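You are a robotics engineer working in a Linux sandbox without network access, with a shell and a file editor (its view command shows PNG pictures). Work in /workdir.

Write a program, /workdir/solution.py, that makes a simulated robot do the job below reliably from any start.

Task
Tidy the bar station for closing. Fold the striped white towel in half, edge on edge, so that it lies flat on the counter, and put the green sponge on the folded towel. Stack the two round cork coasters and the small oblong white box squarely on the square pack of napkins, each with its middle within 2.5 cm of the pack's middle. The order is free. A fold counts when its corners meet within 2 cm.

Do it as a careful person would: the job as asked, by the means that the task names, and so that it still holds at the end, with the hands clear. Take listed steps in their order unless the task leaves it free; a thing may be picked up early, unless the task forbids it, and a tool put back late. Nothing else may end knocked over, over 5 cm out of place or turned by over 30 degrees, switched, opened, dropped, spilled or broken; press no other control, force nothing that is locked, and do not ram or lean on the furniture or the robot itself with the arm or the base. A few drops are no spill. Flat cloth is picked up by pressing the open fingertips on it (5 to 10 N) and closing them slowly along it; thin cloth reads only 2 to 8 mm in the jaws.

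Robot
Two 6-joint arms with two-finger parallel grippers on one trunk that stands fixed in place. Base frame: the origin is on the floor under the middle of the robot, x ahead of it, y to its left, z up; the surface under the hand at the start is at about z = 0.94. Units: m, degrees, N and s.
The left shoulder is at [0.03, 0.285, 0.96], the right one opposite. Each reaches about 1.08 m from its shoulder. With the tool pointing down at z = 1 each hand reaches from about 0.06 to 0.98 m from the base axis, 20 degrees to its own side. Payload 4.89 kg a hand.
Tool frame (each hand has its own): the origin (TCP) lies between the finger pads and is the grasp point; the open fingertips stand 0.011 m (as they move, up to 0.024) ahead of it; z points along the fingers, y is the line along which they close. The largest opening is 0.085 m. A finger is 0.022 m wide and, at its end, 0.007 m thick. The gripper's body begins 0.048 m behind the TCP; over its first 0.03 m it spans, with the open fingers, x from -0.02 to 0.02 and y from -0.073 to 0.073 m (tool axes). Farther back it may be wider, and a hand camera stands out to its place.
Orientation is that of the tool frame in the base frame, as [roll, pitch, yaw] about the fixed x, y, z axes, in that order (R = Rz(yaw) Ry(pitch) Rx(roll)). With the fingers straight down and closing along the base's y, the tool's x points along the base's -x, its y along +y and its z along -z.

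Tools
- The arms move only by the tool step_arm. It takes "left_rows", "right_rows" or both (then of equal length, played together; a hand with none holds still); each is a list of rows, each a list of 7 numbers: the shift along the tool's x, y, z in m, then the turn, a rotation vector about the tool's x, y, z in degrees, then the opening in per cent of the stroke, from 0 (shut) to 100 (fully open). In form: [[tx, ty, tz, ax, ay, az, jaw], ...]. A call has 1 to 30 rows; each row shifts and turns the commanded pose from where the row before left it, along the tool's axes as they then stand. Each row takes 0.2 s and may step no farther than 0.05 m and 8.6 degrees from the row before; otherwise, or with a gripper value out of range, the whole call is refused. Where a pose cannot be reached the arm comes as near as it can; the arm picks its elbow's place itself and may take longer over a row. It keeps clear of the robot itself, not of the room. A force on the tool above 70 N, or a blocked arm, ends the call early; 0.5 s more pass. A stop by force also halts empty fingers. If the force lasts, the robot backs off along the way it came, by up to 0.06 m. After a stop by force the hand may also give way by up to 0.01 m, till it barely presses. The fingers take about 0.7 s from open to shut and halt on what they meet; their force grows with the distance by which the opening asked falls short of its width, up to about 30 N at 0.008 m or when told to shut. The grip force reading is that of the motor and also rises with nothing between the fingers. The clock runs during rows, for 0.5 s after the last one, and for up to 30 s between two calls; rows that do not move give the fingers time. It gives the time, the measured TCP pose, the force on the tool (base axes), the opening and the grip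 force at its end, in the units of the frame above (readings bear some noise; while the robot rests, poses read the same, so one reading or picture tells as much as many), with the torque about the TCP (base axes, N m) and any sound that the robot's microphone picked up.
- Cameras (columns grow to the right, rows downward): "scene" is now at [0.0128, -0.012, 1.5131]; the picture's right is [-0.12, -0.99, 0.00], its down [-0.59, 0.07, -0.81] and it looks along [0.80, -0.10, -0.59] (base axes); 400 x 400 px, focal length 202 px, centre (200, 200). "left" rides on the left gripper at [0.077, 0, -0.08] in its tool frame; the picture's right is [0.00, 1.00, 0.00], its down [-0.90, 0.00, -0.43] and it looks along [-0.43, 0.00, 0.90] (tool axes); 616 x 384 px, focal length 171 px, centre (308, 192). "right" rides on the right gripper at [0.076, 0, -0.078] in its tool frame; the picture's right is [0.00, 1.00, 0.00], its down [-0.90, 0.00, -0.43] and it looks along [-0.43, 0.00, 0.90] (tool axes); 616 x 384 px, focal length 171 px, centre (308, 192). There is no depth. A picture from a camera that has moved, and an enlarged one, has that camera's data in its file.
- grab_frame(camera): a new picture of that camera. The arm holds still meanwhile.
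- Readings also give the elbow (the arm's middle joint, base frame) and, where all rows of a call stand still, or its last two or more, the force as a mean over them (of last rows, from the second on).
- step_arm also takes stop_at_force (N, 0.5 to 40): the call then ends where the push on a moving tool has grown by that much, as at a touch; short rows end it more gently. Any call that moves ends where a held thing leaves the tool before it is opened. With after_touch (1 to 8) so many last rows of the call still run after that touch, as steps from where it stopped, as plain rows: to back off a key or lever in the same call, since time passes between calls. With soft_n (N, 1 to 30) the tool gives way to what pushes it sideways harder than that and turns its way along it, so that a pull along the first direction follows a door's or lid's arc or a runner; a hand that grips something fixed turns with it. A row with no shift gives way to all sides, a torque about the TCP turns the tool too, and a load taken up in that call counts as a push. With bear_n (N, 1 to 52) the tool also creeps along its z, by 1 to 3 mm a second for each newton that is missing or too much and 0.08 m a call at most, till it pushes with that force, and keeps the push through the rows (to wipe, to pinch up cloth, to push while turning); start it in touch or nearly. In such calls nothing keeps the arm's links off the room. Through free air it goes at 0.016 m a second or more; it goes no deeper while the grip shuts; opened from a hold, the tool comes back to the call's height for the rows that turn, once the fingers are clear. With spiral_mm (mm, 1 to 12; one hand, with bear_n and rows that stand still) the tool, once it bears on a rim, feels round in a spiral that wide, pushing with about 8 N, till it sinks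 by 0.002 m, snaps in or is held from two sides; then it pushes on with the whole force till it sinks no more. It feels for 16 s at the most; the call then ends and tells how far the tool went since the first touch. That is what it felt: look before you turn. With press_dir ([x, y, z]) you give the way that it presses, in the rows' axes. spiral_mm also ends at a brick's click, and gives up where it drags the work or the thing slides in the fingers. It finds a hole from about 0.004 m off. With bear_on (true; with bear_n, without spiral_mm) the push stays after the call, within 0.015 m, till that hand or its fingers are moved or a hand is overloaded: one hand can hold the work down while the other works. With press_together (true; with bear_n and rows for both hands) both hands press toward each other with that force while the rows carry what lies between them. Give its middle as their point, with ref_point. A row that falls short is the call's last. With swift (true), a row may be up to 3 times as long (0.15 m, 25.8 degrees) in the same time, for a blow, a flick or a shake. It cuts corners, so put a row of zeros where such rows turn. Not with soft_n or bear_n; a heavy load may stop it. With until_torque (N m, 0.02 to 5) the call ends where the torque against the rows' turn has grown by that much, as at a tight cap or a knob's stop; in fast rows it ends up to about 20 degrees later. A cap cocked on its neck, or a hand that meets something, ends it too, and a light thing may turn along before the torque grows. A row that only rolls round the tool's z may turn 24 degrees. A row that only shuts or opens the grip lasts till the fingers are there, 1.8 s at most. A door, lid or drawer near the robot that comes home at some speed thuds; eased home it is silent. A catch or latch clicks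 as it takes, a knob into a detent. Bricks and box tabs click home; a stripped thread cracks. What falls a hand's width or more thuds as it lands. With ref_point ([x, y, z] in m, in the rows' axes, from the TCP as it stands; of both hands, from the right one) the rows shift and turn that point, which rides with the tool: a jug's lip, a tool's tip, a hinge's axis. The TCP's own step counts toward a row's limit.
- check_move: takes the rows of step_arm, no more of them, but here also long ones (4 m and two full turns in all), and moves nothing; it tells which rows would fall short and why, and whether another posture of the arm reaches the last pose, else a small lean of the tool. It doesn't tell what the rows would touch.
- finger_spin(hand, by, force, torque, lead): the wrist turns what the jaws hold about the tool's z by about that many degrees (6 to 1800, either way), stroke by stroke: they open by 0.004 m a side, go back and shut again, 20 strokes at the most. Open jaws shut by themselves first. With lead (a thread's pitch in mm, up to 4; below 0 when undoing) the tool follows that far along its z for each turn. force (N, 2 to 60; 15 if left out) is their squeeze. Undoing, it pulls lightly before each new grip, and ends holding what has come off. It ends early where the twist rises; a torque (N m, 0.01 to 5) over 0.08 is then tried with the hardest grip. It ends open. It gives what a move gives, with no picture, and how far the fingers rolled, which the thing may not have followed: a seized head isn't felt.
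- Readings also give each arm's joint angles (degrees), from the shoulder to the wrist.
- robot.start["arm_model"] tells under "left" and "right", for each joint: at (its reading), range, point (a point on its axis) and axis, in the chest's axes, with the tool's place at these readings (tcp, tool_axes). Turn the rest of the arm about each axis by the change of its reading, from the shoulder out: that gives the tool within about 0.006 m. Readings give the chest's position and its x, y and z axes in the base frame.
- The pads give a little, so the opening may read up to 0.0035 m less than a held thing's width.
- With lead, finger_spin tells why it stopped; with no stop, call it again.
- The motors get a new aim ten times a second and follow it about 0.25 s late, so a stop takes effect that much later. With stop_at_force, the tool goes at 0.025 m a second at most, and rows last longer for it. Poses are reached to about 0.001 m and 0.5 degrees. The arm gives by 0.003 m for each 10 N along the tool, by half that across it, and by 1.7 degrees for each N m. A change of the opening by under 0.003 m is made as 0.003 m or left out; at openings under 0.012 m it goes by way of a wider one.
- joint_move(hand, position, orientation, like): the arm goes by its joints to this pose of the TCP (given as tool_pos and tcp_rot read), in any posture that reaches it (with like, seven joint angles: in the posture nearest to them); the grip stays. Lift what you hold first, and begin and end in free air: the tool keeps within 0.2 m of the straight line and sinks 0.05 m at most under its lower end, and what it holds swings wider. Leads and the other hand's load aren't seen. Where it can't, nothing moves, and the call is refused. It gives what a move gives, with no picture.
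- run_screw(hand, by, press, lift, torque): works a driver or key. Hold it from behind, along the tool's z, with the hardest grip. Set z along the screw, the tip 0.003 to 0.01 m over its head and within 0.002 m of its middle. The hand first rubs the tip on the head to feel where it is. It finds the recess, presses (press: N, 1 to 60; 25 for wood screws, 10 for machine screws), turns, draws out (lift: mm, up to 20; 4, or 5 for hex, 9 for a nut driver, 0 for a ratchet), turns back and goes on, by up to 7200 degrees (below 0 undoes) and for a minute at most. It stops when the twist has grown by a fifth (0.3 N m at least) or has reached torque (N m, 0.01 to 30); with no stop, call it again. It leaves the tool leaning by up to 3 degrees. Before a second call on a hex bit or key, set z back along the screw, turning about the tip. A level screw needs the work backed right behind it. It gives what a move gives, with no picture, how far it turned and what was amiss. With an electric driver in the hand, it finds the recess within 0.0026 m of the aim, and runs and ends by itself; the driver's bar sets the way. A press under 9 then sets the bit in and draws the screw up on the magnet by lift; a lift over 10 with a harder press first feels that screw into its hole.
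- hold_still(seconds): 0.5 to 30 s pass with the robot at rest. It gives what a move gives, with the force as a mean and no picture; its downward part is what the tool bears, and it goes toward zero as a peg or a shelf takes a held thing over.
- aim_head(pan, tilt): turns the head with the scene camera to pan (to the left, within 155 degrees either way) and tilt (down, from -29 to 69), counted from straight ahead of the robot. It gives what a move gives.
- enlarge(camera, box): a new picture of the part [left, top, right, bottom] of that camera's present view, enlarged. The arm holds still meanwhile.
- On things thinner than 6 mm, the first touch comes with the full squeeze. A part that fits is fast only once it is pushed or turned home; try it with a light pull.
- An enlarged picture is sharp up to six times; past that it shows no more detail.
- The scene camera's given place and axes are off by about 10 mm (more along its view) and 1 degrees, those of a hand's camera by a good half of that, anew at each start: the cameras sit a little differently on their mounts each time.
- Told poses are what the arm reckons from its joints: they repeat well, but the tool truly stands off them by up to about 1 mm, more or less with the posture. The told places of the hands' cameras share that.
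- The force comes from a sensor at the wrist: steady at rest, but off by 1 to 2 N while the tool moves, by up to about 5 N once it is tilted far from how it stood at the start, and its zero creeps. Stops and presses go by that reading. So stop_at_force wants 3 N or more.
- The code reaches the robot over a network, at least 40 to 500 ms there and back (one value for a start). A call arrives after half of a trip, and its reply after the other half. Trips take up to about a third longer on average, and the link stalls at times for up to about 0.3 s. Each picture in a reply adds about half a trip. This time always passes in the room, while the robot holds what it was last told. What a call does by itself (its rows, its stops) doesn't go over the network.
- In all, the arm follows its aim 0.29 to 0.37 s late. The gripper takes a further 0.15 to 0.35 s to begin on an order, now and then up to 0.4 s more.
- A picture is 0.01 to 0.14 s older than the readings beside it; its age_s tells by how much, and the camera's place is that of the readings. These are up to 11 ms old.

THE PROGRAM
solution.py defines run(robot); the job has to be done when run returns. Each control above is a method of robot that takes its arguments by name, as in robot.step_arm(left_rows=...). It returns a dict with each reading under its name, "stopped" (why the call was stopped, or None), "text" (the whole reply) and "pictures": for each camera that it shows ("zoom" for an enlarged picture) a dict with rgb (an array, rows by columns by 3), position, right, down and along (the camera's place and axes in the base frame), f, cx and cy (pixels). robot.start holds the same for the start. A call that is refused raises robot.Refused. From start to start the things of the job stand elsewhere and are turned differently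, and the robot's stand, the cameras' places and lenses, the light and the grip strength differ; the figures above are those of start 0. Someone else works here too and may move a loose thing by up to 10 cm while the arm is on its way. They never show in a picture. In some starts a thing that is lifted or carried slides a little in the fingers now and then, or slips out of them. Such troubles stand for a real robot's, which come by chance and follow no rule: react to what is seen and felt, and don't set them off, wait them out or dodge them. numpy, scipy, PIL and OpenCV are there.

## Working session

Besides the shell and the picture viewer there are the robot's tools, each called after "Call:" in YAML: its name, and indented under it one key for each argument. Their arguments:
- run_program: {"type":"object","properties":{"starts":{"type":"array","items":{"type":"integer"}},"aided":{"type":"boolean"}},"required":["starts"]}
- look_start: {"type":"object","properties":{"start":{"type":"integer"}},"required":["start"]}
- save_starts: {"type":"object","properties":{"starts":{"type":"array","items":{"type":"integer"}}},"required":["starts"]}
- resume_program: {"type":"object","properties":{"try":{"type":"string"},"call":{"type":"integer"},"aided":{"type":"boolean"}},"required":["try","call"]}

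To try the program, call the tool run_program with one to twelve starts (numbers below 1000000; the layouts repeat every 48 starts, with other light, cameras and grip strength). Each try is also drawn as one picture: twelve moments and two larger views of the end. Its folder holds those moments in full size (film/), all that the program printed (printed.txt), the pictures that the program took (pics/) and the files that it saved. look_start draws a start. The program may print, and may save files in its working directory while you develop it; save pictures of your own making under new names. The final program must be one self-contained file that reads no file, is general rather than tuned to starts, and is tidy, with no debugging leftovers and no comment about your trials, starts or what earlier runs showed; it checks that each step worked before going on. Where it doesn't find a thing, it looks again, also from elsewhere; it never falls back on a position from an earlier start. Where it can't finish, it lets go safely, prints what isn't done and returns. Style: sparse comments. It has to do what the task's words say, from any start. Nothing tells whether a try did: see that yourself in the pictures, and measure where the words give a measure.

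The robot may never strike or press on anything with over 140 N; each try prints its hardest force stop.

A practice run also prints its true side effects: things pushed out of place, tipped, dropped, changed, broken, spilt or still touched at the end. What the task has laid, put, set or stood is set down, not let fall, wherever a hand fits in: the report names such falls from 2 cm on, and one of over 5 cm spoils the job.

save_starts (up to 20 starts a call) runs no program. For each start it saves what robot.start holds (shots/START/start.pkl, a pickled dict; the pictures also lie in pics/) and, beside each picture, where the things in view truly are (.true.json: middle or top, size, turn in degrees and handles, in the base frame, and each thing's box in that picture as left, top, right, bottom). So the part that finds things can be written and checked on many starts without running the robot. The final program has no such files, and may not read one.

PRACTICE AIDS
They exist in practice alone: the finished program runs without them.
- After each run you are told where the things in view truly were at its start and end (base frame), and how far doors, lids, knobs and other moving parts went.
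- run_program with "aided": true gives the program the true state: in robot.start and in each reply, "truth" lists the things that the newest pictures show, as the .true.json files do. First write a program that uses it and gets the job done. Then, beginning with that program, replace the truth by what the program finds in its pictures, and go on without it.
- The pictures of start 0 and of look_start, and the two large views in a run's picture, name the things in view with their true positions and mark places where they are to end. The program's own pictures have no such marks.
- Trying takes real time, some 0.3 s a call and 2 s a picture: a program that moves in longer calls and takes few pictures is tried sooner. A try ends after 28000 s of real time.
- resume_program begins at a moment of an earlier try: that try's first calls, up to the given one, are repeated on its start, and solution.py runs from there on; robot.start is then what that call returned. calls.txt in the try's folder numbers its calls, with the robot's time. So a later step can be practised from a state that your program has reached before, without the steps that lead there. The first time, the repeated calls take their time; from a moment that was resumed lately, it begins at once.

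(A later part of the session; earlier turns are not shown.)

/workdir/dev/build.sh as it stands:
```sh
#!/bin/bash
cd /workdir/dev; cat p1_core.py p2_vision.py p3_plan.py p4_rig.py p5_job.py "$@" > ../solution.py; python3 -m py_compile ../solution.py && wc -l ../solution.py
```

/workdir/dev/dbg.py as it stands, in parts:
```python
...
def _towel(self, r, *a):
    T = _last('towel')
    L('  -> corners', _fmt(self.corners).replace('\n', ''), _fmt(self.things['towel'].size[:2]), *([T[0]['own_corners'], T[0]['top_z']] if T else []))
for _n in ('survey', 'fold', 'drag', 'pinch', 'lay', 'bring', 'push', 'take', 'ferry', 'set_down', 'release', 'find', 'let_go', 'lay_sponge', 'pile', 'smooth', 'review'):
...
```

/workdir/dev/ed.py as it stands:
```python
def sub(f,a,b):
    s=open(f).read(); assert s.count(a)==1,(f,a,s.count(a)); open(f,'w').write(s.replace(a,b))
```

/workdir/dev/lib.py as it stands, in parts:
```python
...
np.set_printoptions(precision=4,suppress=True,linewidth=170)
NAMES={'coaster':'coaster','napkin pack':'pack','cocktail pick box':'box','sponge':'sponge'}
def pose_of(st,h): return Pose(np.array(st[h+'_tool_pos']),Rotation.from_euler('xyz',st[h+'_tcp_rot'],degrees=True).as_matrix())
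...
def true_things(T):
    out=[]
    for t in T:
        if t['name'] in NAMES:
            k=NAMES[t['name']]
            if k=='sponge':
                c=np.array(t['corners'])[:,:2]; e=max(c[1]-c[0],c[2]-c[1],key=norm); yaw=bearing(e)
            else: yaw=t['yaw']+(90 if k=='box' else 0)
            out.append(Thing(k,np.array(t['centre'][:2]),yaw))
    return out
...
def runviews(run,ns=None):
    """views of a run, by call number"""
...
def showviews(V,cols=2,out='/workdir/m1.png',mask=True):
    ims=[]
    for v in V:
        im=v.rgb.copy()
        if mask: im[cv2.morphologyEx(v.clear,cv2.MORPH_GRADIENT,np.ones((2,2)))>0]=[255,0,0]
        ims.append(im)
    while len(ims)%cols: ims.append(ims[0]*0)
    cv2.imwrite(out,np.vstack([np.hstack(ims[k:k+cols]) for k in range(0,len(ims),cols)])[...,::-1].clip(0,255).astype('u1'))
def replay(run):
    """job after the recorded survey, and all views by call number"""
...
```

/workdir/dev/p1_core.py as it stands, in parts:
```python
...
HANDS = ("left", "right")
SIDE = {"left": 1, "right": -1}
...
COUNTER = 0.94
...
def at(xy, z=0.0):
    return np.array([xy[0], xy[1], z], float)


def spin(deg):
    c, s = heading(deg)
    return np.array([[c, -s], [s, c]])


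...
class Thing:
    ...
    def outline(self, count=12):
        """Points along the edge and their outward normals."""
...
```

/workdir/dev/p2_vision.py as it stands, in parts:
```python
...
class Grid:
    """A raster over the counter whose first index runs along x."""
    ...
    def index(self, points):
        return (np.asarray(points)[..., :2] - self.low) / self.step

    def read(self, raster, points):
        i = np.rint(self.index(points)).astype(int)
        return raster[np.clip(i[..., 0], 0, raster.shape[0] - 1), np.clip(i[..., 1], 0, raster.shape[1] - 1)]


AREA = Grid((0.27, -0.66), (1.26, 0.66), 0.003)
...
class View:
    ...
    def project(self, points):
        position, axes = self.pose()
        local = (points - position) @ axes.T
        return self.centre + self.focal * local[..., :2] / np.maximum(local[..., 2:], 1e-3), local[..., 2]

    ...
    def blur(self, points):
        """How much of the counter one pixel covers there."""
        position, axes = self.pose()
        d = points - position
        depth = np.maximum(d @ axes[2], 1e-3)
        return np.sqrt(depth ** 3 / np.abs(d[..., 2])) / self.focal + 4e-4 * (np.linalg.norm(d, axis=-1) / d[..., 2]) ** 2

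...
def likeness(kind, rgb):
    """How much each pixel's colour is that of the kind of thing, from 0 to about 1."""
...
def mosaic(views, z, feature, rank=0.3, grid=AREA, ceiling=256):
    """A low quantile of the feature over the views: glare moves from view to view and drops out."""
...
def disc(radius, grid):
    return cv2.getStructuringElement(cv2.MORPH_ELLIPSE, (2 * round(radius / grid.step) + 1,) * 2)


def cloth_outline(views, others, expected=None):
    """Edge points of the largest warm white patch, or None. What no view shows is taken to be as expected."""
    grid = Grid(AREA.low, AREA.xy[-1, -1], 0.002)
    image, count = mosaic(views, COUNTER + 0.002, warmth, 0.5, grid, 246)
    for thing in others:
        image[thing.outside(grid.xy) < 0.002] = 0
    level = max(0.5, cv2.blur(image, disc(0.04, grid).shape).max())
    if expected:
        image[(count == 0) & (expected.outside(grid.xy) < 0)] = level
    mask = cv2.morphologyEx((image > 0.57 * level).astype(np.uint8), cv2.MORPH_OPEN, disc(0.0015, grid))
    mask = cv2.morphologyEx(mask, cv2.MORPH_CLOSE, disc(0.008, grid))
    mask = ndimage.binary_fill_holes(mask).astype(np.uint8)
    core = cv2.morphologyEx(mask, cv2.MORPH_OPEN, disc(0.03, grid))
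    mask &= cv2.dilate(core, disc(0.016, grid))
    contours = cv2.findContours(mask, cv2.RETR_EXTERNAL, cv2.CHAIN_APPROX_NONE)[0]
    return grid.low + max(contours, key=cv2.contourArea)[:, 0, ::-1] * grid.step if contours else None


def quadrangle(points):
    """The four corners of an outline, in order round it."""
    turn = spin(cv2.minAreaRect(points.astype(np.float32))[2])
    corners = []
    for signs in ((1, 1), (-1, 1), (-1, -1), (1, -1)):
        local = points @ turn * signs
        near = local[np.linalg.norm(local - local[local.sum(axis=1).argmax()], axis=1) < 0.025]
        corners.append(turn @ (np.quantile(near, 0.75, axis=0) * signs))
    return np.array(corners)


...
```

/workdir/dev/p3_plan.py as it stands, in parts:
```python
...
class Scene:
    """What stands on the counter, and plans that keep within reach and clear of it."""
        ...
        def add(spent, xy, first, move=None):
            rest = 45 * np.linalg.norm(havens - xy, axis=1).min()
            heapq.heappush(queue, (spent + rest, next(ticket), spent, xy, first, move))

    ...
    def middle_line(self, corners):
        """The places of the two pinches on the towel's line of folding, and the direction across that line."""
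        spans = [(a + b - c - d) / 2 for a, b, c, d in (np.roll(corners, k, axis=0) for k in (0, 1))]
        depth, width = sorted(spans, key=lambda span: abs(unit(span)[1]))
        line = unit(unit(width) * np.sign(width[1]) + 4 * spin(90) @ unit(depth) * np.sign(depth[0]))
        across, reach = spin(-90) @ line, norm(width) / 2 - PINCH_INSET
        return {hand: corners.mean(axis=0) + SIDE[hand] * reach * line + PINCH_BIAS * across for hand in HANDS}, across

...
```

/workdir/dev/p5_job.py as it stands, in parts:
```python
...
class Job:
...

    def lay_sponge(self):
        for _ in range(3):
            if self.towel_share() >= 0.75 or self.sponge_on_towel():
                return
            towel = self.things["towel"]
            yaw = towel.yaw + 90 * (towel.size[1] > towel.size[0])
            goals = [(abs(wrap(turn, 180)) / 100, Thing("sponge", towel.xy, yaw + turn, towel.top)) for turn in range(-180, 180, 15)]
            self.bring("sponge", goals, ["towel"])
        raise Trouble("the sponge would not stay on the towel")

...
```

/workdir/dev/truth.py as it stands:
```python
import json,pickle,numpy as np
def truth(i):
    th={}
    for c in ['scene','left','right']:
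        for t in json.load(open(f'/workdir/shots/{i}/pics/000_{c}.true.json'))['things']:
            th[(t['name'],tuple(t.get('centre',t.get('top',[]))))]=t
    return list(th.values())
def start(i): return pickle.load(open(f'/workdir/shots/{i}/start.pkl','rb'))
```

View /workdir/m1.png

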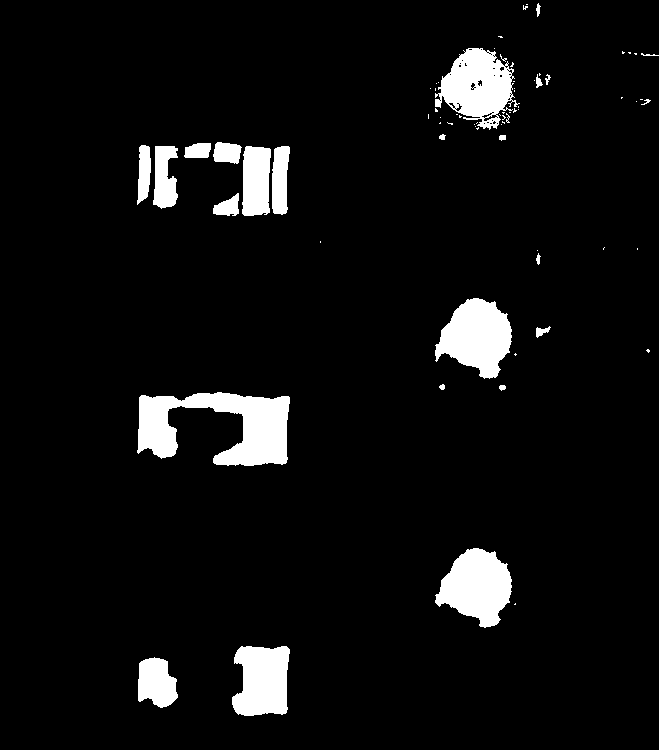

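```bash
cd /workdir/dev; for s in 19 20 21 27 10; do echo "=== $s"; grep -v refine ../runs/028_start$s/log.txt | grep -B9 -A12 -m1 TROUBLE | cut -c1-190; done
```

```text
=== 19
take second coaster
  #68 t=135 2s n=5 l[0.446,-0.181,1.015] F[0.,-0.3,0.4] w0.0 g33 r[0.422,-0.322,1.015] F[-1.1,0.,0.3] w0.0 g29 
  #69 t=139 4s n=12 stop_at_force=4 l[0.452,-0.182,0.968] F[1.,0.,0.2] w0.0 g33 r[0.428,-0.322,0.968] F[-0.5,0.3,0.2] w0.0 g29 
  #70 t=140 2s n=2 stop_at_force=4 l[0.454,-0.183,0.964] F[0.4,0.4,3.4] w0.0 g33 
  #71 t=141 2s n=2 stop_at_force=4 r[0.428,-0.322,0.964] F[-0.3,0.,0.5] w0.0 g29 STOP stopped in row 2 (right hand): the force on the tool changed by as much as was asked; the 
  #72 t=143 2s n=4 l[0.452,-0.191,0.964] F[0.6,0.8,0.4] w0.0 g34 r[0.43,-0.315,0.965] F[-0.8,-0.2,-0.4] w0.0 g29 
  #73 t=145 2s n=5 bear_n=10 press_together=True l[0.45,-0.2,0.965] F[0.2,0.9,0.] w0.0 g33 r[0.431,-0.304,0.965] F[-0.8,-0.1,-0.6] w0.0 g30 
holding
  -> False 0.6 [-100.    7.   -4.]
  TROUBLE in take the second coaster is not in the fingers
  TROUBLE in carry the second coaster is not in the fingers
  TROUBLE in bring the second coaster is not in the fingers
  TROUBLE in pile the second coaster is not in the fingers
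let_go
holding
  -> False 0.6 [-100.    7.   -4.]
release
  #74 t=146 2s n=5 l[0.452,-0.19,0.969] F[0.9,0.,0.] w0.0 g33 r[0.43,-0.315,0.969] F[-0.7,0.3,-0.9] w0.0 g29 
  #75 t=149 3s n=10 l[0.445,-0.188,1.093] F[0.9,0.1,-0.2] w85.2 g0 r[0.422,-0.314,1.093] F[0.,0.2,-0.7] w85.2 g0 
pile
find first coaster
  #76 t=153 3s n=17 l[0.792,0.15,1.169] F[0.6,0.,0.1] w85.2 g0 r[0.785,-0.11,1.169] F[0.,0.,-0.1] w85.2 g0 
=== 20
take second coaster
  #48 t=117 2s n=5 l[0.529,0.048,1.015] F[0.3,0.,0.7] w0.0 g35 r[0.529,-0.094,1.014] F[-0.4,0.5,-0.1] w0.0 g35 
  #49 t=120 4s n=12 stop_at_force=4 l[0.529,0.048,0.968] F[0.,1.1,0.1] w0.0 g35 r[0.529,-0.094,0.967] F[0.2,-0.1,0.2] w0.0 g35 
  #50 t=122 2s n=2 stop_at_force=4 l[0.529,0.048,0.964] F[0.6,0.8,2.8] w0.0 g34 
  #51 t=123 2s n=2 stop_at_force=4 r[0.529,-0.094,0.964] F[-0.1,0.2,0.6] w0.0 g35 STOP stopped in row 2 (right hand): the force on the tool changed by as much as was asked; the 
  #52 t=125 2s n=4 l[0.529,0.039,0.964] F[0.,0.2,0.2] w0.0 g34 r[0.529,-0.086,0.964] F[-0.3,0.,0.2] w0.0 g35 
  #53 t=127 2s n=5 bear_n=10 press_together=True l[0.53,0.027,0.964] F[0.3,0.8,0.] w0.0 g35 r[0.529,-0.074,0.964] F[-0.1,-0.1,-0.1] w0.0 g36 
holding
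  -> False -0.1 [-90.  -0.  -2.]
  TROUBLE in take the second coaster is not in the fingers
  TROUBLE in carry the second coaster is not in the fingers
  TROUBLE in bring the second coaster is not in the fingers
  TROUBLE in pile the second coaster is not in the fingers
let_go
holding
  -> False -0.1 [-90.  -0.  -2.]
release
  #54 t=129 2s n=5 l[0.529,0.038,0.968] F[0.5,-0.3,0.1] w0.0 g35 r[0.529,-0.085,0.968] F[-0.1,0.2,-0.4] w0.0 g35 
  #55 t=132 3s n=10 l[0.529,0.038,1.094] F[0.3,0.4,-0.3] w85.1 g0 r[0.529,-0.086,1.093] F[-0.1,0.1,-0.3] w85.1 g0 
pile
find pack
  #56 t=135 2s n=9 l[0.668,0.03,1.169] F[0.5,0.2,0.3] w85.1 g0 r[0.67,-0.23,1.169] F[-0.5,0.3,-0.4] w85.1 g0 
=== 21
  -> True [0.626,-0.055] yaw 0 foot 0.986 true [0.627, -0.056, 0.983] tilt 0 err 1.1
bring box
  #86 t=165 3s n=16 l[0.36,0.4,1.199] F[0.8,-0.9,-0.3] w85.3 g0 r[0.877,-0.067,1.089] F[0.1,-0.2,-0.4] w85.3 g0 
spot box
  -> True [0.889,-0.067] yaw 0 foot 0.940 true [0.889, -0.068, 0.955] tilt 0 err 0.8
carry box
take box
  #88 t=168 2s n=5 r[0.877,-0.067,1.016] F[-0.1,-0.8,0.3] w85.3 g0 
  #89 t=171 3s n=13 stop_at_force=4 r[0.885,-0.067,0.98] F[0.3,0.5,1.7] w85.3 g0 STOP stopped in row 12 (right hand): the force on the tool changed by as much as was asked; the
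  TROUBLE in take the fingers met something on their way down
  TROUBLE in carry the fingers met something on their way down
  TROUBLE in bring the fingers met something on their way down
  TROUBLE in pile the fingers met something on their way down
let_go
  #90 t=174 2s n=10 r[0.871,-0.07,1.104] F[0.1,-0.2,-0.6] w85.3 g0 
pile
find second coaster
  #91 t=178 3s n=16 l[0.626,0.075,1.17] F[0.,0.,-0.4] w85.3 g0 r[0.626,-0.185,1.17] F[-0.2,0.,0.4] w85.3 g0 
  ** #92 cocktail pick box now at [0.931, -0.133, 0.955] tilt 0
spot second coaster
  -> True [0.626,-0.055] yaw 0 foot 0.986 true [0.627, -0.056, 0.983] tilt 0 err 1.2
bring box
=== 27
  #66 t=156 3s n=15 l[0.507,-0.21,1.087] F[-0.3,0.7,-0.1] w85.3 g0 r[0.484,-0.35,1.089] F[0.,0.4,0.4] w85.3 g0 
spot second coaster
  -> True [0.514,-0.281] yaw 0 foot 0.940 true [0.513, -0.284, 0.943] tilt 0 err 2.7
carry second coaster
take second coaster
  #69 t=159 2s n=5 l[0.51,-0.209,1.014] F[-0.4,0.7,1.3] w0.0 g25 r[0.484,-0.348,1.014] F[0.3,-0.4,0.6] w0.0 g22 
  #70 t=163 4s n=12 stop_at_force=4 l[0.521,-0.21,0.97] F[-1.2,-0.1,3.] w0.0 g26 r[0.497,-0.351,0.967] F[-0.3,0.2,0.4] w0.0 g22 
  #71 t=164 2s n=2 stop_at_force=4 l[0.521,-0.21,0.97] F[0.1,-0.1,1.8] w0.0 g25 STOP stopped in row 2 (left hand): the force on the tool changed by as much as was asked; the c
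  #72 t=166 2s n=2 stop_at_force=4 r[0.496,-0.351,0.964] F[0.3,-0.6,2.2] w0.0 g22 
  TROUBLE in take the fingers met something on their way down
  TROUBLE in carry the fingers met something on their way down
  TROUBLE in bring the fingers met something on their way down
  TROUBLE in pile the fingers met something on their way down
let_go
  #73 t=169 3s n=10 l[0.508,-0.208,1.093] F[-0.2,0.1,0.6] w85.3 g0 r[0.484,-0.348,1.087] F[-0.4,0.4,0.3] w85.3 g0 
pile
find first coaster
  #74 t=173 3s n=15 l[0.693,0.139,1.169] F[-0.2,0.7,0.4] w85.3 g0 r[0.694,-0.121,1.17] F[-0.3,0.2,-0.1] w85.3 g0 
  ** #75 coaster now at [0.498, -0.196, 0.943] tilt 0
spot first coaster
  -> True [0.693,0.008] yaw 0 foot 0.980 true [0.693, 0.007, 0.983] tilt 0 err 1.2
bring second coaster
=== 10
  #72 t=146 2s n=11 l[0.66,0.22,1.09] F[0.1,-0.4,0.1] w84.7 g0 r[0.66,0.078,1.089] F[-0.5,0.5,0.2] w85.3 g0 
spot first coaster
  -> True [0.66,0.149] yaw 0 foot 0.940 true [0.661, 0.149, 0.943] tilt 0 err 0.8
carry first coaster
take first coaster
  #75 t=148 2s n=5 l[0.661,0.22,1.014] F[0.1,0.,0.7] w0.0 g20 r[0.66,0.078,1.014] F[-0.3,0.4,0.6] w0.0 g19 
  #76 t=152 4s n=12 stop_at_force=4 l[0.66,0.22,0.968] F[-0.1,0.,0.7] w0.0 g20 r[0.66,0.077,0.969] F[0.3,0.2,1.1] w0.0 g19 STOP stopped in row 12 (right hand): the force on the tool changed 
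  #77 t=153 2s n=2 stop_at_force=4 l[0.66,0.22,0.965] F[0.3,-0.4,1.] w0.0 g20 STOP stopped in row 2 (left hand): the force on the tool changed by as much as was asked; the c
  #78 t=154 1s n=2 stop_at_force=4 r[0.66,0.078,0.969] F[0.3,0.4,1.5] w0.0 g19 STOP stopped in row 2 (right hand): the force on the tool changed by as much as was asked; the 
  TROUBLE in take the fingers met something on their way down
  TROUBLE in carry the fingers met something on their way down
  TROUBLE in bring the fingers met something on their way down
  TROUBLE in pile the fingers met something on their way down
let_go
  #79 t=157 3s n=10 l[0.66,0.22,1.09] F[-0.1,-0.3,-0.2] w85.3 g0 r[0.66,0.078,1.094] F[0.2,-0.3,0.2] w85.3 g0 
pile
find pack
  #80 t=160 2s n=11 l[0.687,0.088,1.17] F[-0.1,-0.3,0.5] w85.3 g0 r[0.687,-0.173,1.172] F[-0.1,0.6,0.2] w85.3 g0 
  ** #81 coaster now at [0.619, 0.115, 0.943] tilt 0
spot pack
  -> True [0.687,-0.043] yaw 74 foot 0.940 true [0.688, -0.043, 0.96] tilt 0 err 1.2
bring first coaster
```

```bash
cd /workdir/dev; cat > t20.py <<'E'
from lib import *
import sys
ims=[]
for run in sys.argv[1:]:
    d=glob.glob(f'/workdir/runs/{run}*')[0]; P=pickle.load(open(d+'/pics.pkl','rb'))
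    ns=[l['n'] for l in P if 'load' in l]
    V=runviews(run,[m for n in ns for m in (n-1,n)])
    for l in P:
        if 'load' in l:
            row=[]
            for n in (l['n']-1,l['n']):
                v=V[n]; im=v.rgb.copy()
                t=Thing(**{k:l['top'][k] for k in ('kind','xy','yaw','foot')})
                for p in v.project(np.array([at(xy,t.top) for xy in t.outline()[0]]))[0]: cv2.circle(im,tuple(int(x) for x in p),1,(255,0,0),-1)
                row.append(im[:300,108:508])
            ims.append(np.hstack(row))
ims=ims[:6]
cv2.imwrite('/workdir/m1.png',np.hstack([np.vstack(ims[:3]),np.vstack(ims[3:])])[...,::-1].clip(0,255).astype('u1'))
E
python3 t20.py 028_start18 028_start26
```

```text
(no output)
```

View /workdir/m1.png

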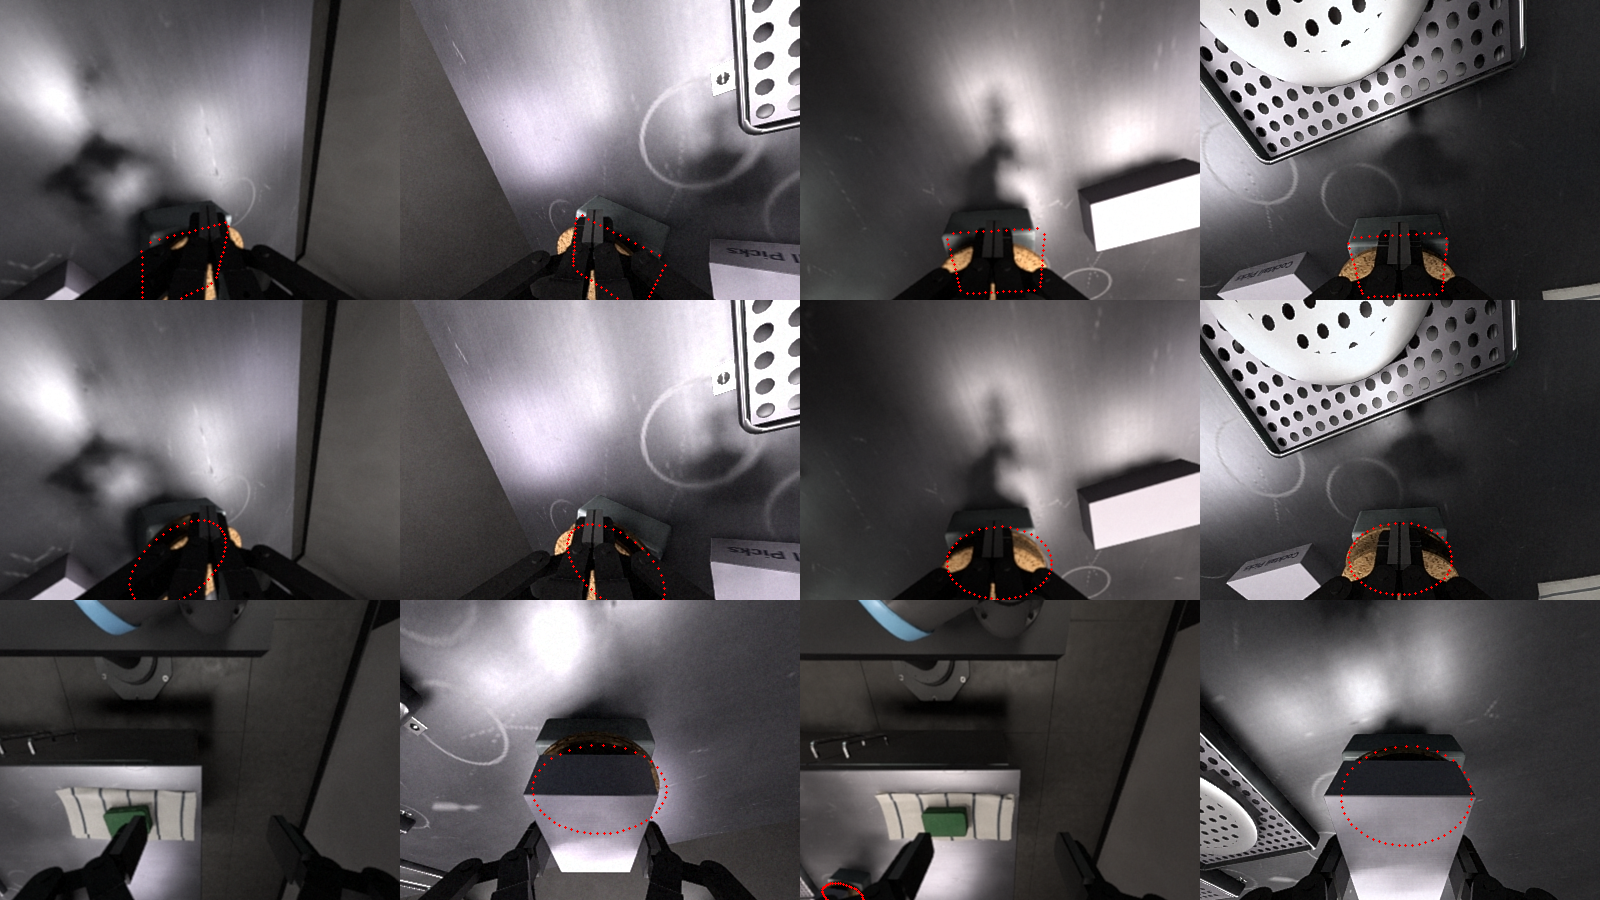

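```bash
cd /workdir/dev; grep -l towelcases *.py; for f in $(grep -l towelcases *.py); do echo "## $f"; cat $f; done; nproc; free -g | head -2; ls ../runs | sed 's/_start.*//' | uniq -c | tail -12
```

```text
t17.py
t18.py
## t17.py
from lib import *
import re,ast,lib
G=lib.__dict__; G['RANK'],G['CEIL']=0.5,256
cases=[]
for d in sorted([f[:-8] for f in glob.glob('/workdir/runs/02[1-9]*/log.txt')]):
    run=d.split('/')[-1]; log=open(d+'/log.txt').read().split('\n')
    if 'pinch' not in log: continue
    k=log.index('pinch'); K=np.array(ast.literal_eval(re.search(r'\] (\[\[.*\]\])',log[k-1]).group(1)))[:,:2]
    n=int(re.search(r'#(\d+)',[l for l in log[:k] if l.startswith('  #')][-1]).group(1))
    job,V=replay(run); cases.append((run,K,[V[n+1],V[n+2]],[V[j] for j in (2,3,5,6,8,9,11,12,14,15)],job.things))
pickle.dump(cases,open('towelcases.pkl','wb'))
## t18.py
from lib import *
import lib
G=lib.__dict__; cases=pickle.load(open('towelcases.pkl','rb'))
def err(K,C):
    a,ac=Scene.middle_line(None,K); b,_=Scene.middle_line(None,C)
    return [(b[h]-a[h])@ac*1000 for h in HANDS]+[(b[h]-a[h])@spin(90)@ac*1000*SIDE[h] for h in HANDS]
for G['RANK'],G['CEIL'] in ((0.5,243),(0.5,249)):
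    E=[]
    for run,K,hv,sv,th in cases:
        c,sz,yaw=cv2.minAreaRect(K.astype('f4')); exp=Thing('towel',np.array(c),yaw,size=(*sz,0.006))
        o=cloth_outline(hv,[t for t in th.values() if t.kind not in('towel','sponge')],exp); E.append(err(K,quadrangle(o)))
        print(run,np.round(E[-1],1),np.round(cv2.minAreaRect(o.astype('f4'))[1],3))
    print(np.mean(E,0),np.std(E,0))
2
               total        used        free      shared  buff/cache   available
Mem:               3           0           3           0           0           3
      8 017
      4 018
      4 019
      4 020
      8 021
     12 022
     12 023
     12 024
      4 025
     12 026
      2 027
     12 028
```

```bash
cd /workdir/dev; cat > t21.py <<'E'
"""all towel sightings of batches as mosaics"""
from lib import *
import re,ast,sys
grid = Grid(AREA.low, AREA.xy[-1, -1], 0.002)
cases=[]
for d in sorted(f[:-8] for b in sys.argv[2:] for f in glob.glob(f'/workdir/runs/{b}*/log.txt')):
    run=d.split('/')[-1]; log=open(d+'/log.txt').read().split('\n')
    job,V=replay(run+'/'); n=0; kind='survey'; lays=0; seen=set()
    for k,l in enumerate(log):
        if l.startswith('  #'): n=int(re.match(r'  #(\d+)',l).group(1))
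        if l=='fold': kind='open' if not lays else kind
        if l=='lay': kind='folded'; lays+=1
        if l=='review': kind='review'
        if l.startswith('  -> corners') and (kind,n) not in seen:
            seen.add((kind,n))
            m=re.search(r'\] (\[\[.*\]\])',l)
            if not m: continue
            K=np.array(ast.literal_eval(m.group(1)))[:,:2]
            ns=[j for j in V if (n-12<j<=n+2 if kind in('survey','review') else n<j<=n+2)]
            views=[V[j] for j in ns]
            image,count=mosaic(views, COUNTER + 0.002, warmth, 0.5, grid, 246)
            green=mosaic(views,COUNTER+0.02,lambda r:likeness('sponge',r),0.7,grid)[0]
            cases.append(dict(run=run,kind=kind,n=n,K=K,image=image.astype('f2'),count=count.astype('u1'),green=green.astype('f2'),things=dict(job.things),clutter=job.scene.room<0))
    print(run,len(cases),flush=True)
pickle.dump(cases,open(sys.argv[1],'wb'))
E
sed -i 's#glob.glob(f./workdir/runs/{run}\*.)\[0\]#glob.glob(f"/workdir/runs/{run}".rstrip("/")+("" if run.endswith("/") else "*"))[0]#' lib.py; grep -n 'runs/{run}' lib.py | cut -c1-150; (python3 t21.py tw_a.pkl 026 > a.txt 2>&1 &) ; python3 t21.py tw_b.pkl 027 028 | tail -2; sleep 5; tail -2 a.txt
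```

```text
38:    d=glob.glob(f"/workdir/runs/{run}".rstrip("/")+("" if run.endswith("/") else "*"))[0]; P=pickle.load(open(d+'/pics.pkl','rb')); rig=Rig(FakeRob
55:    d=glob.glob(f"/workdir/runs/{run}".rstrip("/")+("" if run.endswith("/") else "*"))[0]; P=pickle.load(open(d+'/pics.pkl','rb')); job=Job(FakeRob
028_start29 59
028_start44 65
026_start41 43
026_start43 47
```

```bash
cd /workdir/dev; sleep 20; tail -1 a.txt; cat > t22.py <<'E'
from lib import *
import sys
C=pickle.load(open('tw_a.pkl','rb'))+pickle.load(open('tw_b.pkl','rb'))
grid = Grid(AREA.low, AREA.xy[-1, -1], 0.002)
def tmask(K):
    return cv2.fillConvexPoly(np.zeros(grid.xy.shape[:2],'u1'),cv2.convexHull(np.rint(grid.index(K)).astype('i4')[:,::-1].copy()),1)>0
for c in C:
    im=c['image'].astype('f4')
    if c['kind'] in('survey','open'):
        m=tmask(c['K']); ins=im[ndimage.binary_erosion(m,iterations=6)&(c['count']>0)]
        out=im*~ndimage.binary_dilation(m,iterations=15)
        cl=cv2.resize(c['clutter'].astype('u1'),im.shape[::-1])>0
        print(c['run'],c['kind'],np.round(np.quantile(ins,[.1,.25,.5,.75,.95]),2),'level',round(cv2.blur(im,(41,41)).max(),2),'outside',round(cv2.blur(out,(41,41)).max(),2),round(cv2.blur(out*~cl,(41,41)).max(),2),round(cv2.blur(out,(71,71)).max(),2))
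E
python3 t22.py | awk 'NR%2==1'
```

```text
026_start43 47
026_start0 survey [0.52 0.98 1.06 1.12 1.16] level 1.06 outside 0.55 0.55 0.54
026_start0 open [0.68 0.96 1.06 1.13 1.18] level 1.1 outside 0.41 0.41 0.39
026_start10 survey [0.36 0.76 0.9  0.95 0.99] level 0.88 outside 0.43 0.43 0.43
026_start10 open [0.44 0.81 0.93 0.99 1.04] level 0.97 outside 0.33 0.33 0.31
026_start10 open [0.43 0.84 0.94 0.98 1.02] level 0.93 outside 0.3 0.3 0.21
026_start14 survey [0.5  0.77 0.9  0.98 1.04] level 0.95 outside 0.44 0.44 0.41
026_start15 survey [0.43 0.79 0.9  0.98 1.05] level 0.95 outside 0.6 0.47 0.5
026_start16 survey [0.25 0.75 0.85 0.9  0.96] level 0.96 outside 0.96 0.32 0.75
026_start23 survey [0.29 0.9  1.   1.03 1.06] level 0.9 outside 0.57 0.57 0.5
026_start24 survey [0.52 0.91 1.04 1.09 1.13] level 1.03 outside 0.47 0.47 0.39
026_start24 open [0.62 0.97 1.09 1.14 1.17] level 1.1 outside 0.48 0.48 0.44
026_start25 survey [0.27 0.8  0.96 1.   1.02] level 0.9 outside 0.56 0.56 0.54
026_start25 open [0.5  0.9  0.99 1.01 1.04] level 0.96 outside 0.45 0.45 0.39
026_start30 survey [0.48 0.9  1.04 1.09 1.12] level 1.02 outside 0.53 0.43 0.4
026_start33 survey [0.43 0.77 0.86 0.92 0.97] level 0.89 outside 0.53 0.38 0.43
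026_start41 survey [0.28 0.72 0.83 0.89 0.98] level 0.9 outside 0.66 0.52 0.51
026_start43 survey [0.51 0.81 0.89 0.97 1.06] level 0.99 outside 0.99 0.54 0.8
026_start43 open [0.55 0.8  0.87 1.01 1.12] level 1.03 outside 0.56 0.56 0.36
027_start1 open [0.51 0.78 0.83 0.94 1.02] level 0.97 outside 0.33 0.33 0.28
027_start24 open [0.57 0.86 0.97 1.04 1.12] level 1.06 outside 0.48 0.48 0.43
027_start24 open [0.6  0.82 0.94 1.02 1.13] level 1.06 outside 0.42 0.42 0.37
028_start10 open [0.26 0.8  0.9  0.95 1.01] level 0.93 outside 0.33 0.33 0.22
028_start10 open [0.49 0.87 0.97 1.   1.04] level 0.96 outside 0.28 0.28 0.2
028_start17 open [0.58 0.67 0.76 0.92 1.01] level 0.98 outside 0.33 0.33 0.23
028_start17 open [0.57 0.64 0.74 0.85 0.95] level 0.93 outside 0.89 0.89 0.45
028_start18 open [0.54 0.79 0.9  1.03 1.11] level 1.03 outside 0.41 0.41 0.32
028_start19 open [0.57 0.76 0.8  0.9  0.96] level 0.9 outside 0.27 0.27 0.21
028_start20 open [0.56 0.88 0.98 1.04 1.1 ] level 1.03 outside 0.41 0.41 0.34
028_start21 open [0.53 0.73 0.78 0.85 0.98] level 0.91 outside 0.25 0.25 0.19
028_start22 open [0.49 0.82 0.89 1.01 1.09] level 0.99 outside 0.34 0.34 0.27
028_start26 open [0.65 0.79 0.85 0.95 1.01] level 0.97 outside 0.36 0.36 0.29
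028_start27 open [0.56 0.75 0.8  0.9  0.98] level 0.93 outside 0.33 0.33 0.26
028_start28 open [0.49 0.79 0.86 0.97 1.04] level 0.96 outside 0.35 0.35 0.28
028_start29 open [0.56 0.8  0.86 0.97 1.07] level 0.98 outside 0.34 0.34 0.26
028_start44 open [0.59 0.9  0.99 1.04 1.1 ] level 1.04 outside 0.49 0.49 0.33
028_start44 open [0.62 0.93 1.07 1.12 1.17] level 1.08 outside 0.46 0.46 0.32
```

```bash
cd /workdir/dev; cat > t23.py <<'E'
from lib import *
C=pickle.load(open('tw_a.pkl','rb'))+pickle.load(open('tw_b.pkl','rb'))
pick=lambda r,k,i=0:[c for c in C if c['run']==r and c['kind']==k][i]
L=[pick('026_start0','survey'),pick('026_start23','survey'),pick('026_start25','survey'),pick('026_start43','survey'),pick('028_start17','open',-1),pick('028_start17','folded')]
ims=[]
for c in L:
    im=np.dstack([c['image'].astype('f4')*200]*3); cl=cv2.resize(c['clutter'].astype('u1'),im.shape[1::-1])
    im[cv2.morphologyEx(cl,cv2.MORPH_GRADIENT,np.ones((3,3)))>0]=(0,0,255); im[c['count']==0]=(80,0,0)
    ims.append(cv2.resize(im[::-1,::-1],None,fx=.75,fy=.75,interpolation=cv2.INTER_AREA))
cv2.imwrite('/workdir/m1.png',np.vstack([np.hstack(ims[:3]),np.hstack(ims[3:])]).clip(0,255).astype('u1'))
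E
python3 t23.py
```

```text
(no output)
```

View /workdir/m1.png

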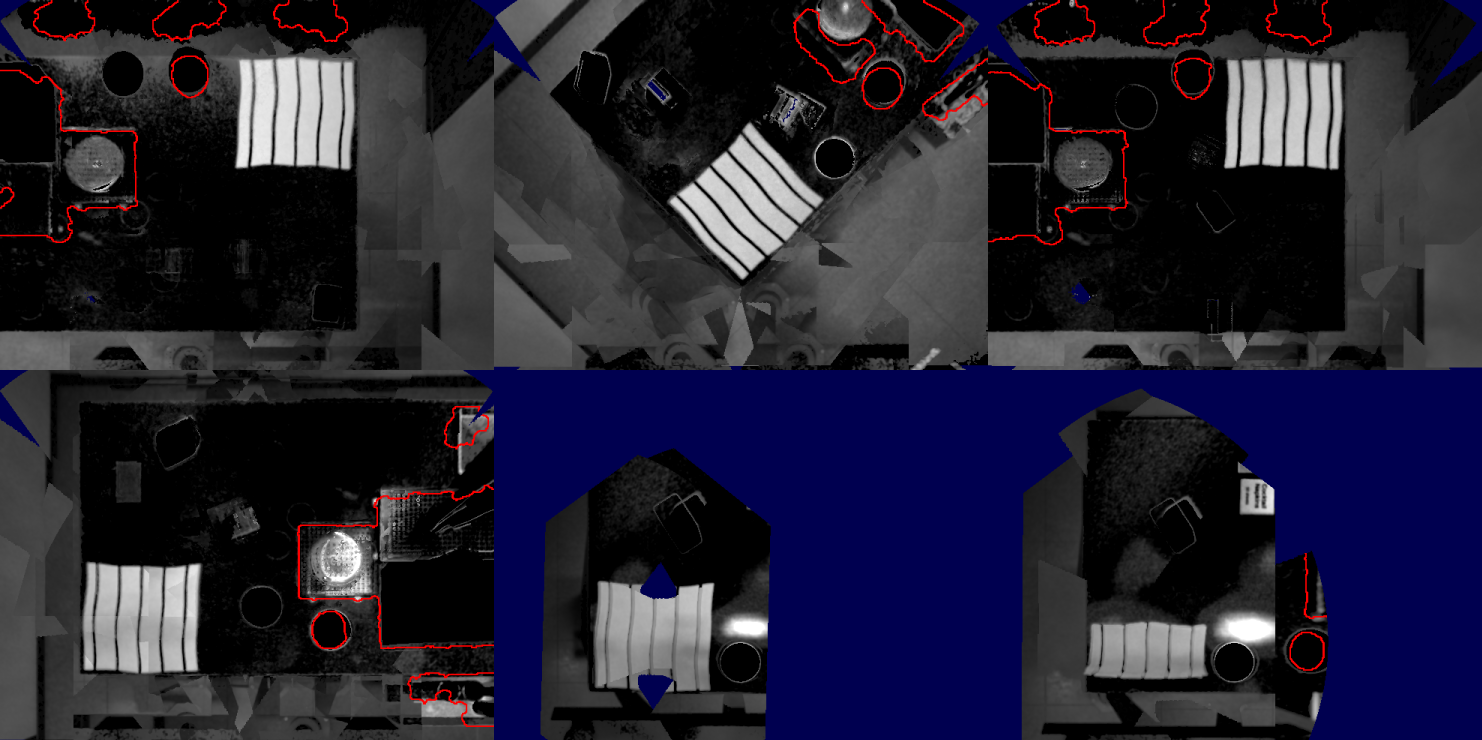

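```bash
cd /workdir/dev; cp p2_vision.py old/p2_028.py; cp p5_job.py old/p5_028.py
sed -i "s/^NAMES={'coaster'/TN={'coaster'/; s/if t\['name'\] in NAMES:/if t['name'] in TN:/; s/k=NAMES\[t\['name'\]\]/k=TN[t['name']]/" lib.py
python3 - <<'E'
from ed import sub
sub('p2_vision.py','''    """Edge points of the largest warm white patch, or None. What no view shows is taken to be as expected."""''','''    """Edge points of the brightest warm white patch of the towel's length, or None. What no view shows is taken as expected."""''')
sub('p2_vision.py','''    level = max(0.5, cv2.blur(image, disc(0.04, grid).shape).max())
''','''    level = max(0.5, 1.07 * cv2.blur(image, disc(0.07, grid).shape).max())
''')
sub('p2_vision.py','''    core = cv2.morphologyEx(mask, cv2.MORPH_OPEN, disc(0.03, grid))
    mask &= cv2.dilate(core, disc(0.016, grid))
    contours = cv2.findContours(mask, cv2.RETR_EXTERNAL, cv2.CHAIN_APPROX_NONE)[0]
    return grid.low + max(contours, key=cv2.contourArea)[:, 0, ::-1] * grid.step if contours else None
''','''    core = cv2.morphologyEx(mask, cv2.MORPH_OPEN, disc(0.04, grid))
    patches, number = ndimage.label(mask & cv2.dilate(core, disc(0.022, grid)))
    for patch in sorted((patches == k + 1 for k in range(number)), key=lambda patch: -image[patch].mean()):
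        outline = grid.xy[patch & ~ndimage.binary_erosion(patch)]
        if 0.24 < max(cv2.minAreaRect(outline.astype(np.float32))[1]) < 0.4:
            return outline
    return None
''')
E
cat > t24.py <<'E'
from lib import *
import lib
C=pickle.load(open('tw_a.pkl','rb'))+pickle.load(open('tw_b.pkl','rb'))
def err(K,C):
    a,ac=Scene.middle_line(None,K); b,_=Scene.middle_line(None,C)
    return [(b[h]-a[h])@ac*1000 for h in HANDS]+[(b[h]-a[h])@spin(90)@ac*1000*SIDE[h] for h in HANDS]
src=open('old/p2_028.py').read(); src=src[src.index('def cloth_outline'):src.index('def quadrangle')].replace('def cloth_outline','def old_outline'); exec(src,lib.__dict__)
for f in (lib.old_outline,cloth_outline):
    E={}
    for c in C:
        lib.mosaic=lambda *a:(c['image'].astype('f4'),c['count'])
        K=c['K']; cc,sz,yaw=cv2.minAreaRect(K.astype('f4')); exp=Thing('towel',np.array(cc),yaw,size=(*sz,0.006)) if c['kind']=='open' else None
        o=f([],[t for t in c['things'].values() if t.kind not in('towel','sponge')]*(c['kind']!='survey'),exp)
        if o is None: print(c['run'],c['kind'],'none'); continue
        sz=sorted(cv2.minAreaRect(o.astype('f4'))[1])
        if c['kind'] in('open','survey'):
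            e=err(K,quadrangle(o)); E.setdefault(c['kind'],[]).append(e+[1000*s for s in sz])
            if np.abs(e).max()>5: print(c['run'],c['kind'],c['n'],np.round(e,1),np.round(sz,3))
        else: E.setdefault(c['kind'],[]).append([1000*s for s in sz])
    for k,e in E.items(): print(k,len(e),np.round(np.mean(e,0),1),np.round(np.std(e,0),1),np.round(np.min(e,0)),np.round(np.max(e,0)))
E
python3 t24.py
```

```text
027_start24 open 38 [ 2.1  1.6 -5.9  0.5] [0.289 0.303]
028_start10 open 40 [ -1.2   8.4 -12.1  -0.7] [0.294 0.308]
028_start10 open 43 [ -0.4   6.2 -13.   -0.2] [0.292 0.309]
028_start17 survey 13 [21.  15.5 -2.4 -2.2] [0.287 0.305]
survey 27 [  0.2   0.1  -1.6  -0.8 292.6 310. ] [4.2 3.1 1.3 1.2 2.  2. ] [ -2.  -2.  -4.  -3. 287. 305.] [ 21.  15.   1.   2. 297. 313.]
open 44 [  0.6   0.6  -1.8  -0.8 291.8 311.3] [1.2 1.9 2.8 1.  3.5 4.8] [ -2.  -2. -13.  -3. 286. 303.] [  3.   8.   2.   1. 307. 338.]
folded 26 [148.1 317.9] [4.1 6.8] [141. 302.] [158. 332.]
review 15 [147.9 297.8] [ 4.  40.7] [142. 147.] [156. 314.]
027_start24 open 38 [ 1.6  1.3 -5.6  0.4] [0.289 0.303]
028_start10 open 40 [ -2.9   8.9 -15.9  -0.8] [0.294 0.308]
028_start10 open 43 [ -1.6   7.5 -16.4   0.3] [0.292 0.309]
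survey 27 [ -0.3  -0.3  -1.8  -0.8 292.9 310.2] [1.3 1.2 1.4 1.1 1.6 2.1] [ -2.  -2.  -4.  -2. 290. 305.] [  4.   4.   1.   2. 297. 313.]
open 44 [  0.6   0.6  -1.8  -0.6 291.9 311.5] [1.3 2.1 3.4 1.1 3.3 4.3] [ -3.  -2. -16.  -3. 286. 303.] [  2.   9.   2.   1. 307. 335.]
folded 26 [148.5 319.9] [4.  7.2] [142. 302.] [158. 334.]
review 15 [149.3 310.6] [3.5 5.9] [144. 292.] [157. 316.]
```

```bash
cd /workdir/dev; cat > t25.py <<'E'
from lib import *
import lib
C=pickle.load(open('tw_b.pkl','rb'))
grid = Grid(AREA.low, AREA.xy[-1, -1], 0.002)
L=[c for c in C if (c['run'],c['n']) in (('028_start10',40),('028_start10',43),('027_start24',38))]+[c for c in C if c['run']=='028_start10' and c['kind']=='folded']
ims=[]
for c in L:
    lib.mosaic=lambda *a:(c['image'].astype('f4'),c['count'])
    K=c['K']; cc,sz,yaw=cv2.minAreaRect(K.astype('f4')); exp=Thing('towel',np.array(cc),yaw,size=(*sz,0.006)) if c['kind']=='open' else None
    o=cloth_outline([],[],exp)
    im=np.dstack([c['image'].astype('f4')*200]*3); im[c['count']==0]=(80,0,0)
    i=np.rint(grid.index(o)).astype(int); im[i[:,0],i[:,1]]=(0,255,255)
    for P,col in ((K,(0,0,255)),(quadrangle(o),(0,255,0))):
        for p in np.rint(grid.index(P)).astype(int): im[p[0]-1:p[0]+1,p[1]-1:p[1]+1]=col
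    a,b=np.rint(grid.index(K.mean(0))).astype(int)
    ims.append(cv2.resize(im[a-95:a+95,b-95:b+95][::-1,::-1],None,fx=2,fy=2,interpolation=cv2.INTER_NEAREST))
cv2.imwrite('/workdir/m1.png',np.hstack(ims).clip(0,255).astype('u1'))
E
python3 t25.py
```

```text
(no output)
```

View /workdir/m1.png

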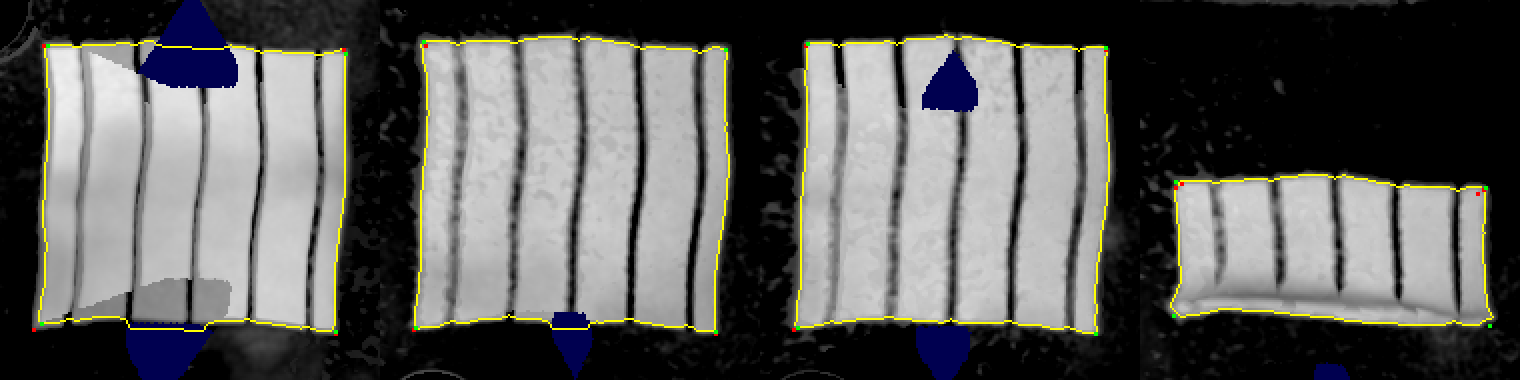

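```bash
cd /workdir/dev; grep -l "def smooth" *.py old/* | head; for d in ../runs/02[678]*; do echo -n "$(basename $d): "; awk '/^lay$/{f=1} f&&/-> corners/{printf "%s ", $NF}' $d/log.txt; echo; done | column -c 200; python3 - <<'E'
import json,glob
f=glob.glob('/workdir/shots/1/pics/*scene*.true.json') or glob.glob('/workdir/shots/1/**/*.true.json',recursive=True)
T=json.load(open(f[0])); T=T if isinstance(T,list) else T.get('things',T)
print([t for t in T if t['name']=='bar towel'])
E
ls ../runs/028_start28/film | head -20
```

```text
[{'name': 'bar towel', 'centre': [0.594, 0.232, 0.941], 'corners': [[0.458, 0.383, 0.941], [0.456, 0.082, 0.943], [0.739, 0.074, 0.941], [0.742, 0.375, 0.941]], 'top_z': 0.943, 'own_corners': [[0.739, 0.074, 0.941], [0.742, 0.375, 0.941], [0.458, 0.383, 0.941], [0.456, 0.082, 0.943]], 'lies_open': 1.0, 'box': [109, 161, 199, 212]}]
00_0s.png
01_22s.png
02_47s.png
03_68s.png
04_79s.png
05_104s.png
06_117s.png
07_140s.png
08_155s.png
09_183s.png
10_206s.png
11_247s.pngbash: column: command not found
```

```bash
cd /workdir/dev; for d in ../runs/02[678]*; do echo -n "$(basename $d | sed s/_start/:/)="; awk '/^lay$/{f=1} f&&/-> corners/{printf "%s,", $NF}' $d/log.txt; echo -n " "; done; echo; grep -n -i "smooth\|ridge\|iron" x*.py e*.py old/* | cut -c1-160 | head; cat > t26.py <<'E'
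from lib import *
import re
ims=[]
for run in ('028_start28/','027_start1/'):
    log=open(f'/workdir/runs/{run}log.txt').read().split('\n')
    k=log.index('find sponge'); n=int(re.search(r'#(\d+)',[l for l in log[:k] if l.startswith('  #')][-1]).group(1))
    k=log.index('lay_sponge'); m=int(re.search(r'#(\d+)',[l for l in log[:k] if l.startswith('  #')][-1]).group(1))
    V=runviews(run,[n+1,m+1]); ims+= [V[m+1],V[n+1]]
showviews(ims,mask=False)
E
python3 t26.py
```

```text
026:0=0.95, 026:10=0.962, 026:14=0.956, 026:15=0.957, 026:16=0.952, 026:23=0.953, 026:24=0.967, 026:25=0.964, 026:30=0.956, 026:33=0.949, 026:41=0.957, 026:43=0.956, 027:1=0.965,0.965, 027:24=0.954,0.953, 028:10=0.964,0.964, 028:17=0.96,0.96,0.96, 028:18=0.956,0.956, 028:19=0.956,0.956, 028:20=0.961,0.958, 028:21=0.961,0.96, 028:22=0.962,0.962, 028:26=0.959,0.958, 028:27=0.956,0.956, 028:28=0.96,0.96, 028:29=0.956,0.956, 028:44=0.951,0.951, 
old/p3_b.py:235:        ridges = [(other.top + 0.013, other.outside(points)) for other in others]
old/p3_b.py:236:        ridges.append((COUNTER + 0.05, AREA.read(self.room, points)))
old/p3_b.py:237:        lift = max((top - 0.5 * np.maximum(distance - 0.03, 0) - points[:, 2]).max() for top, distance in ridges)
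old/p3_plan.py:226:        ridges = [(other.top + 0.016, other.outside(points)) for other in others]
old/p3_plan.py:227:        ridges.append((COUNTER + 0.05, AREA.read(self.room, points)))
old/p3_plan.py:228:        lift = max((top - 0.5 * np.maximum(distance - 0.03, 0) - points[:, 2]).max() for top, distance in ridges)
```

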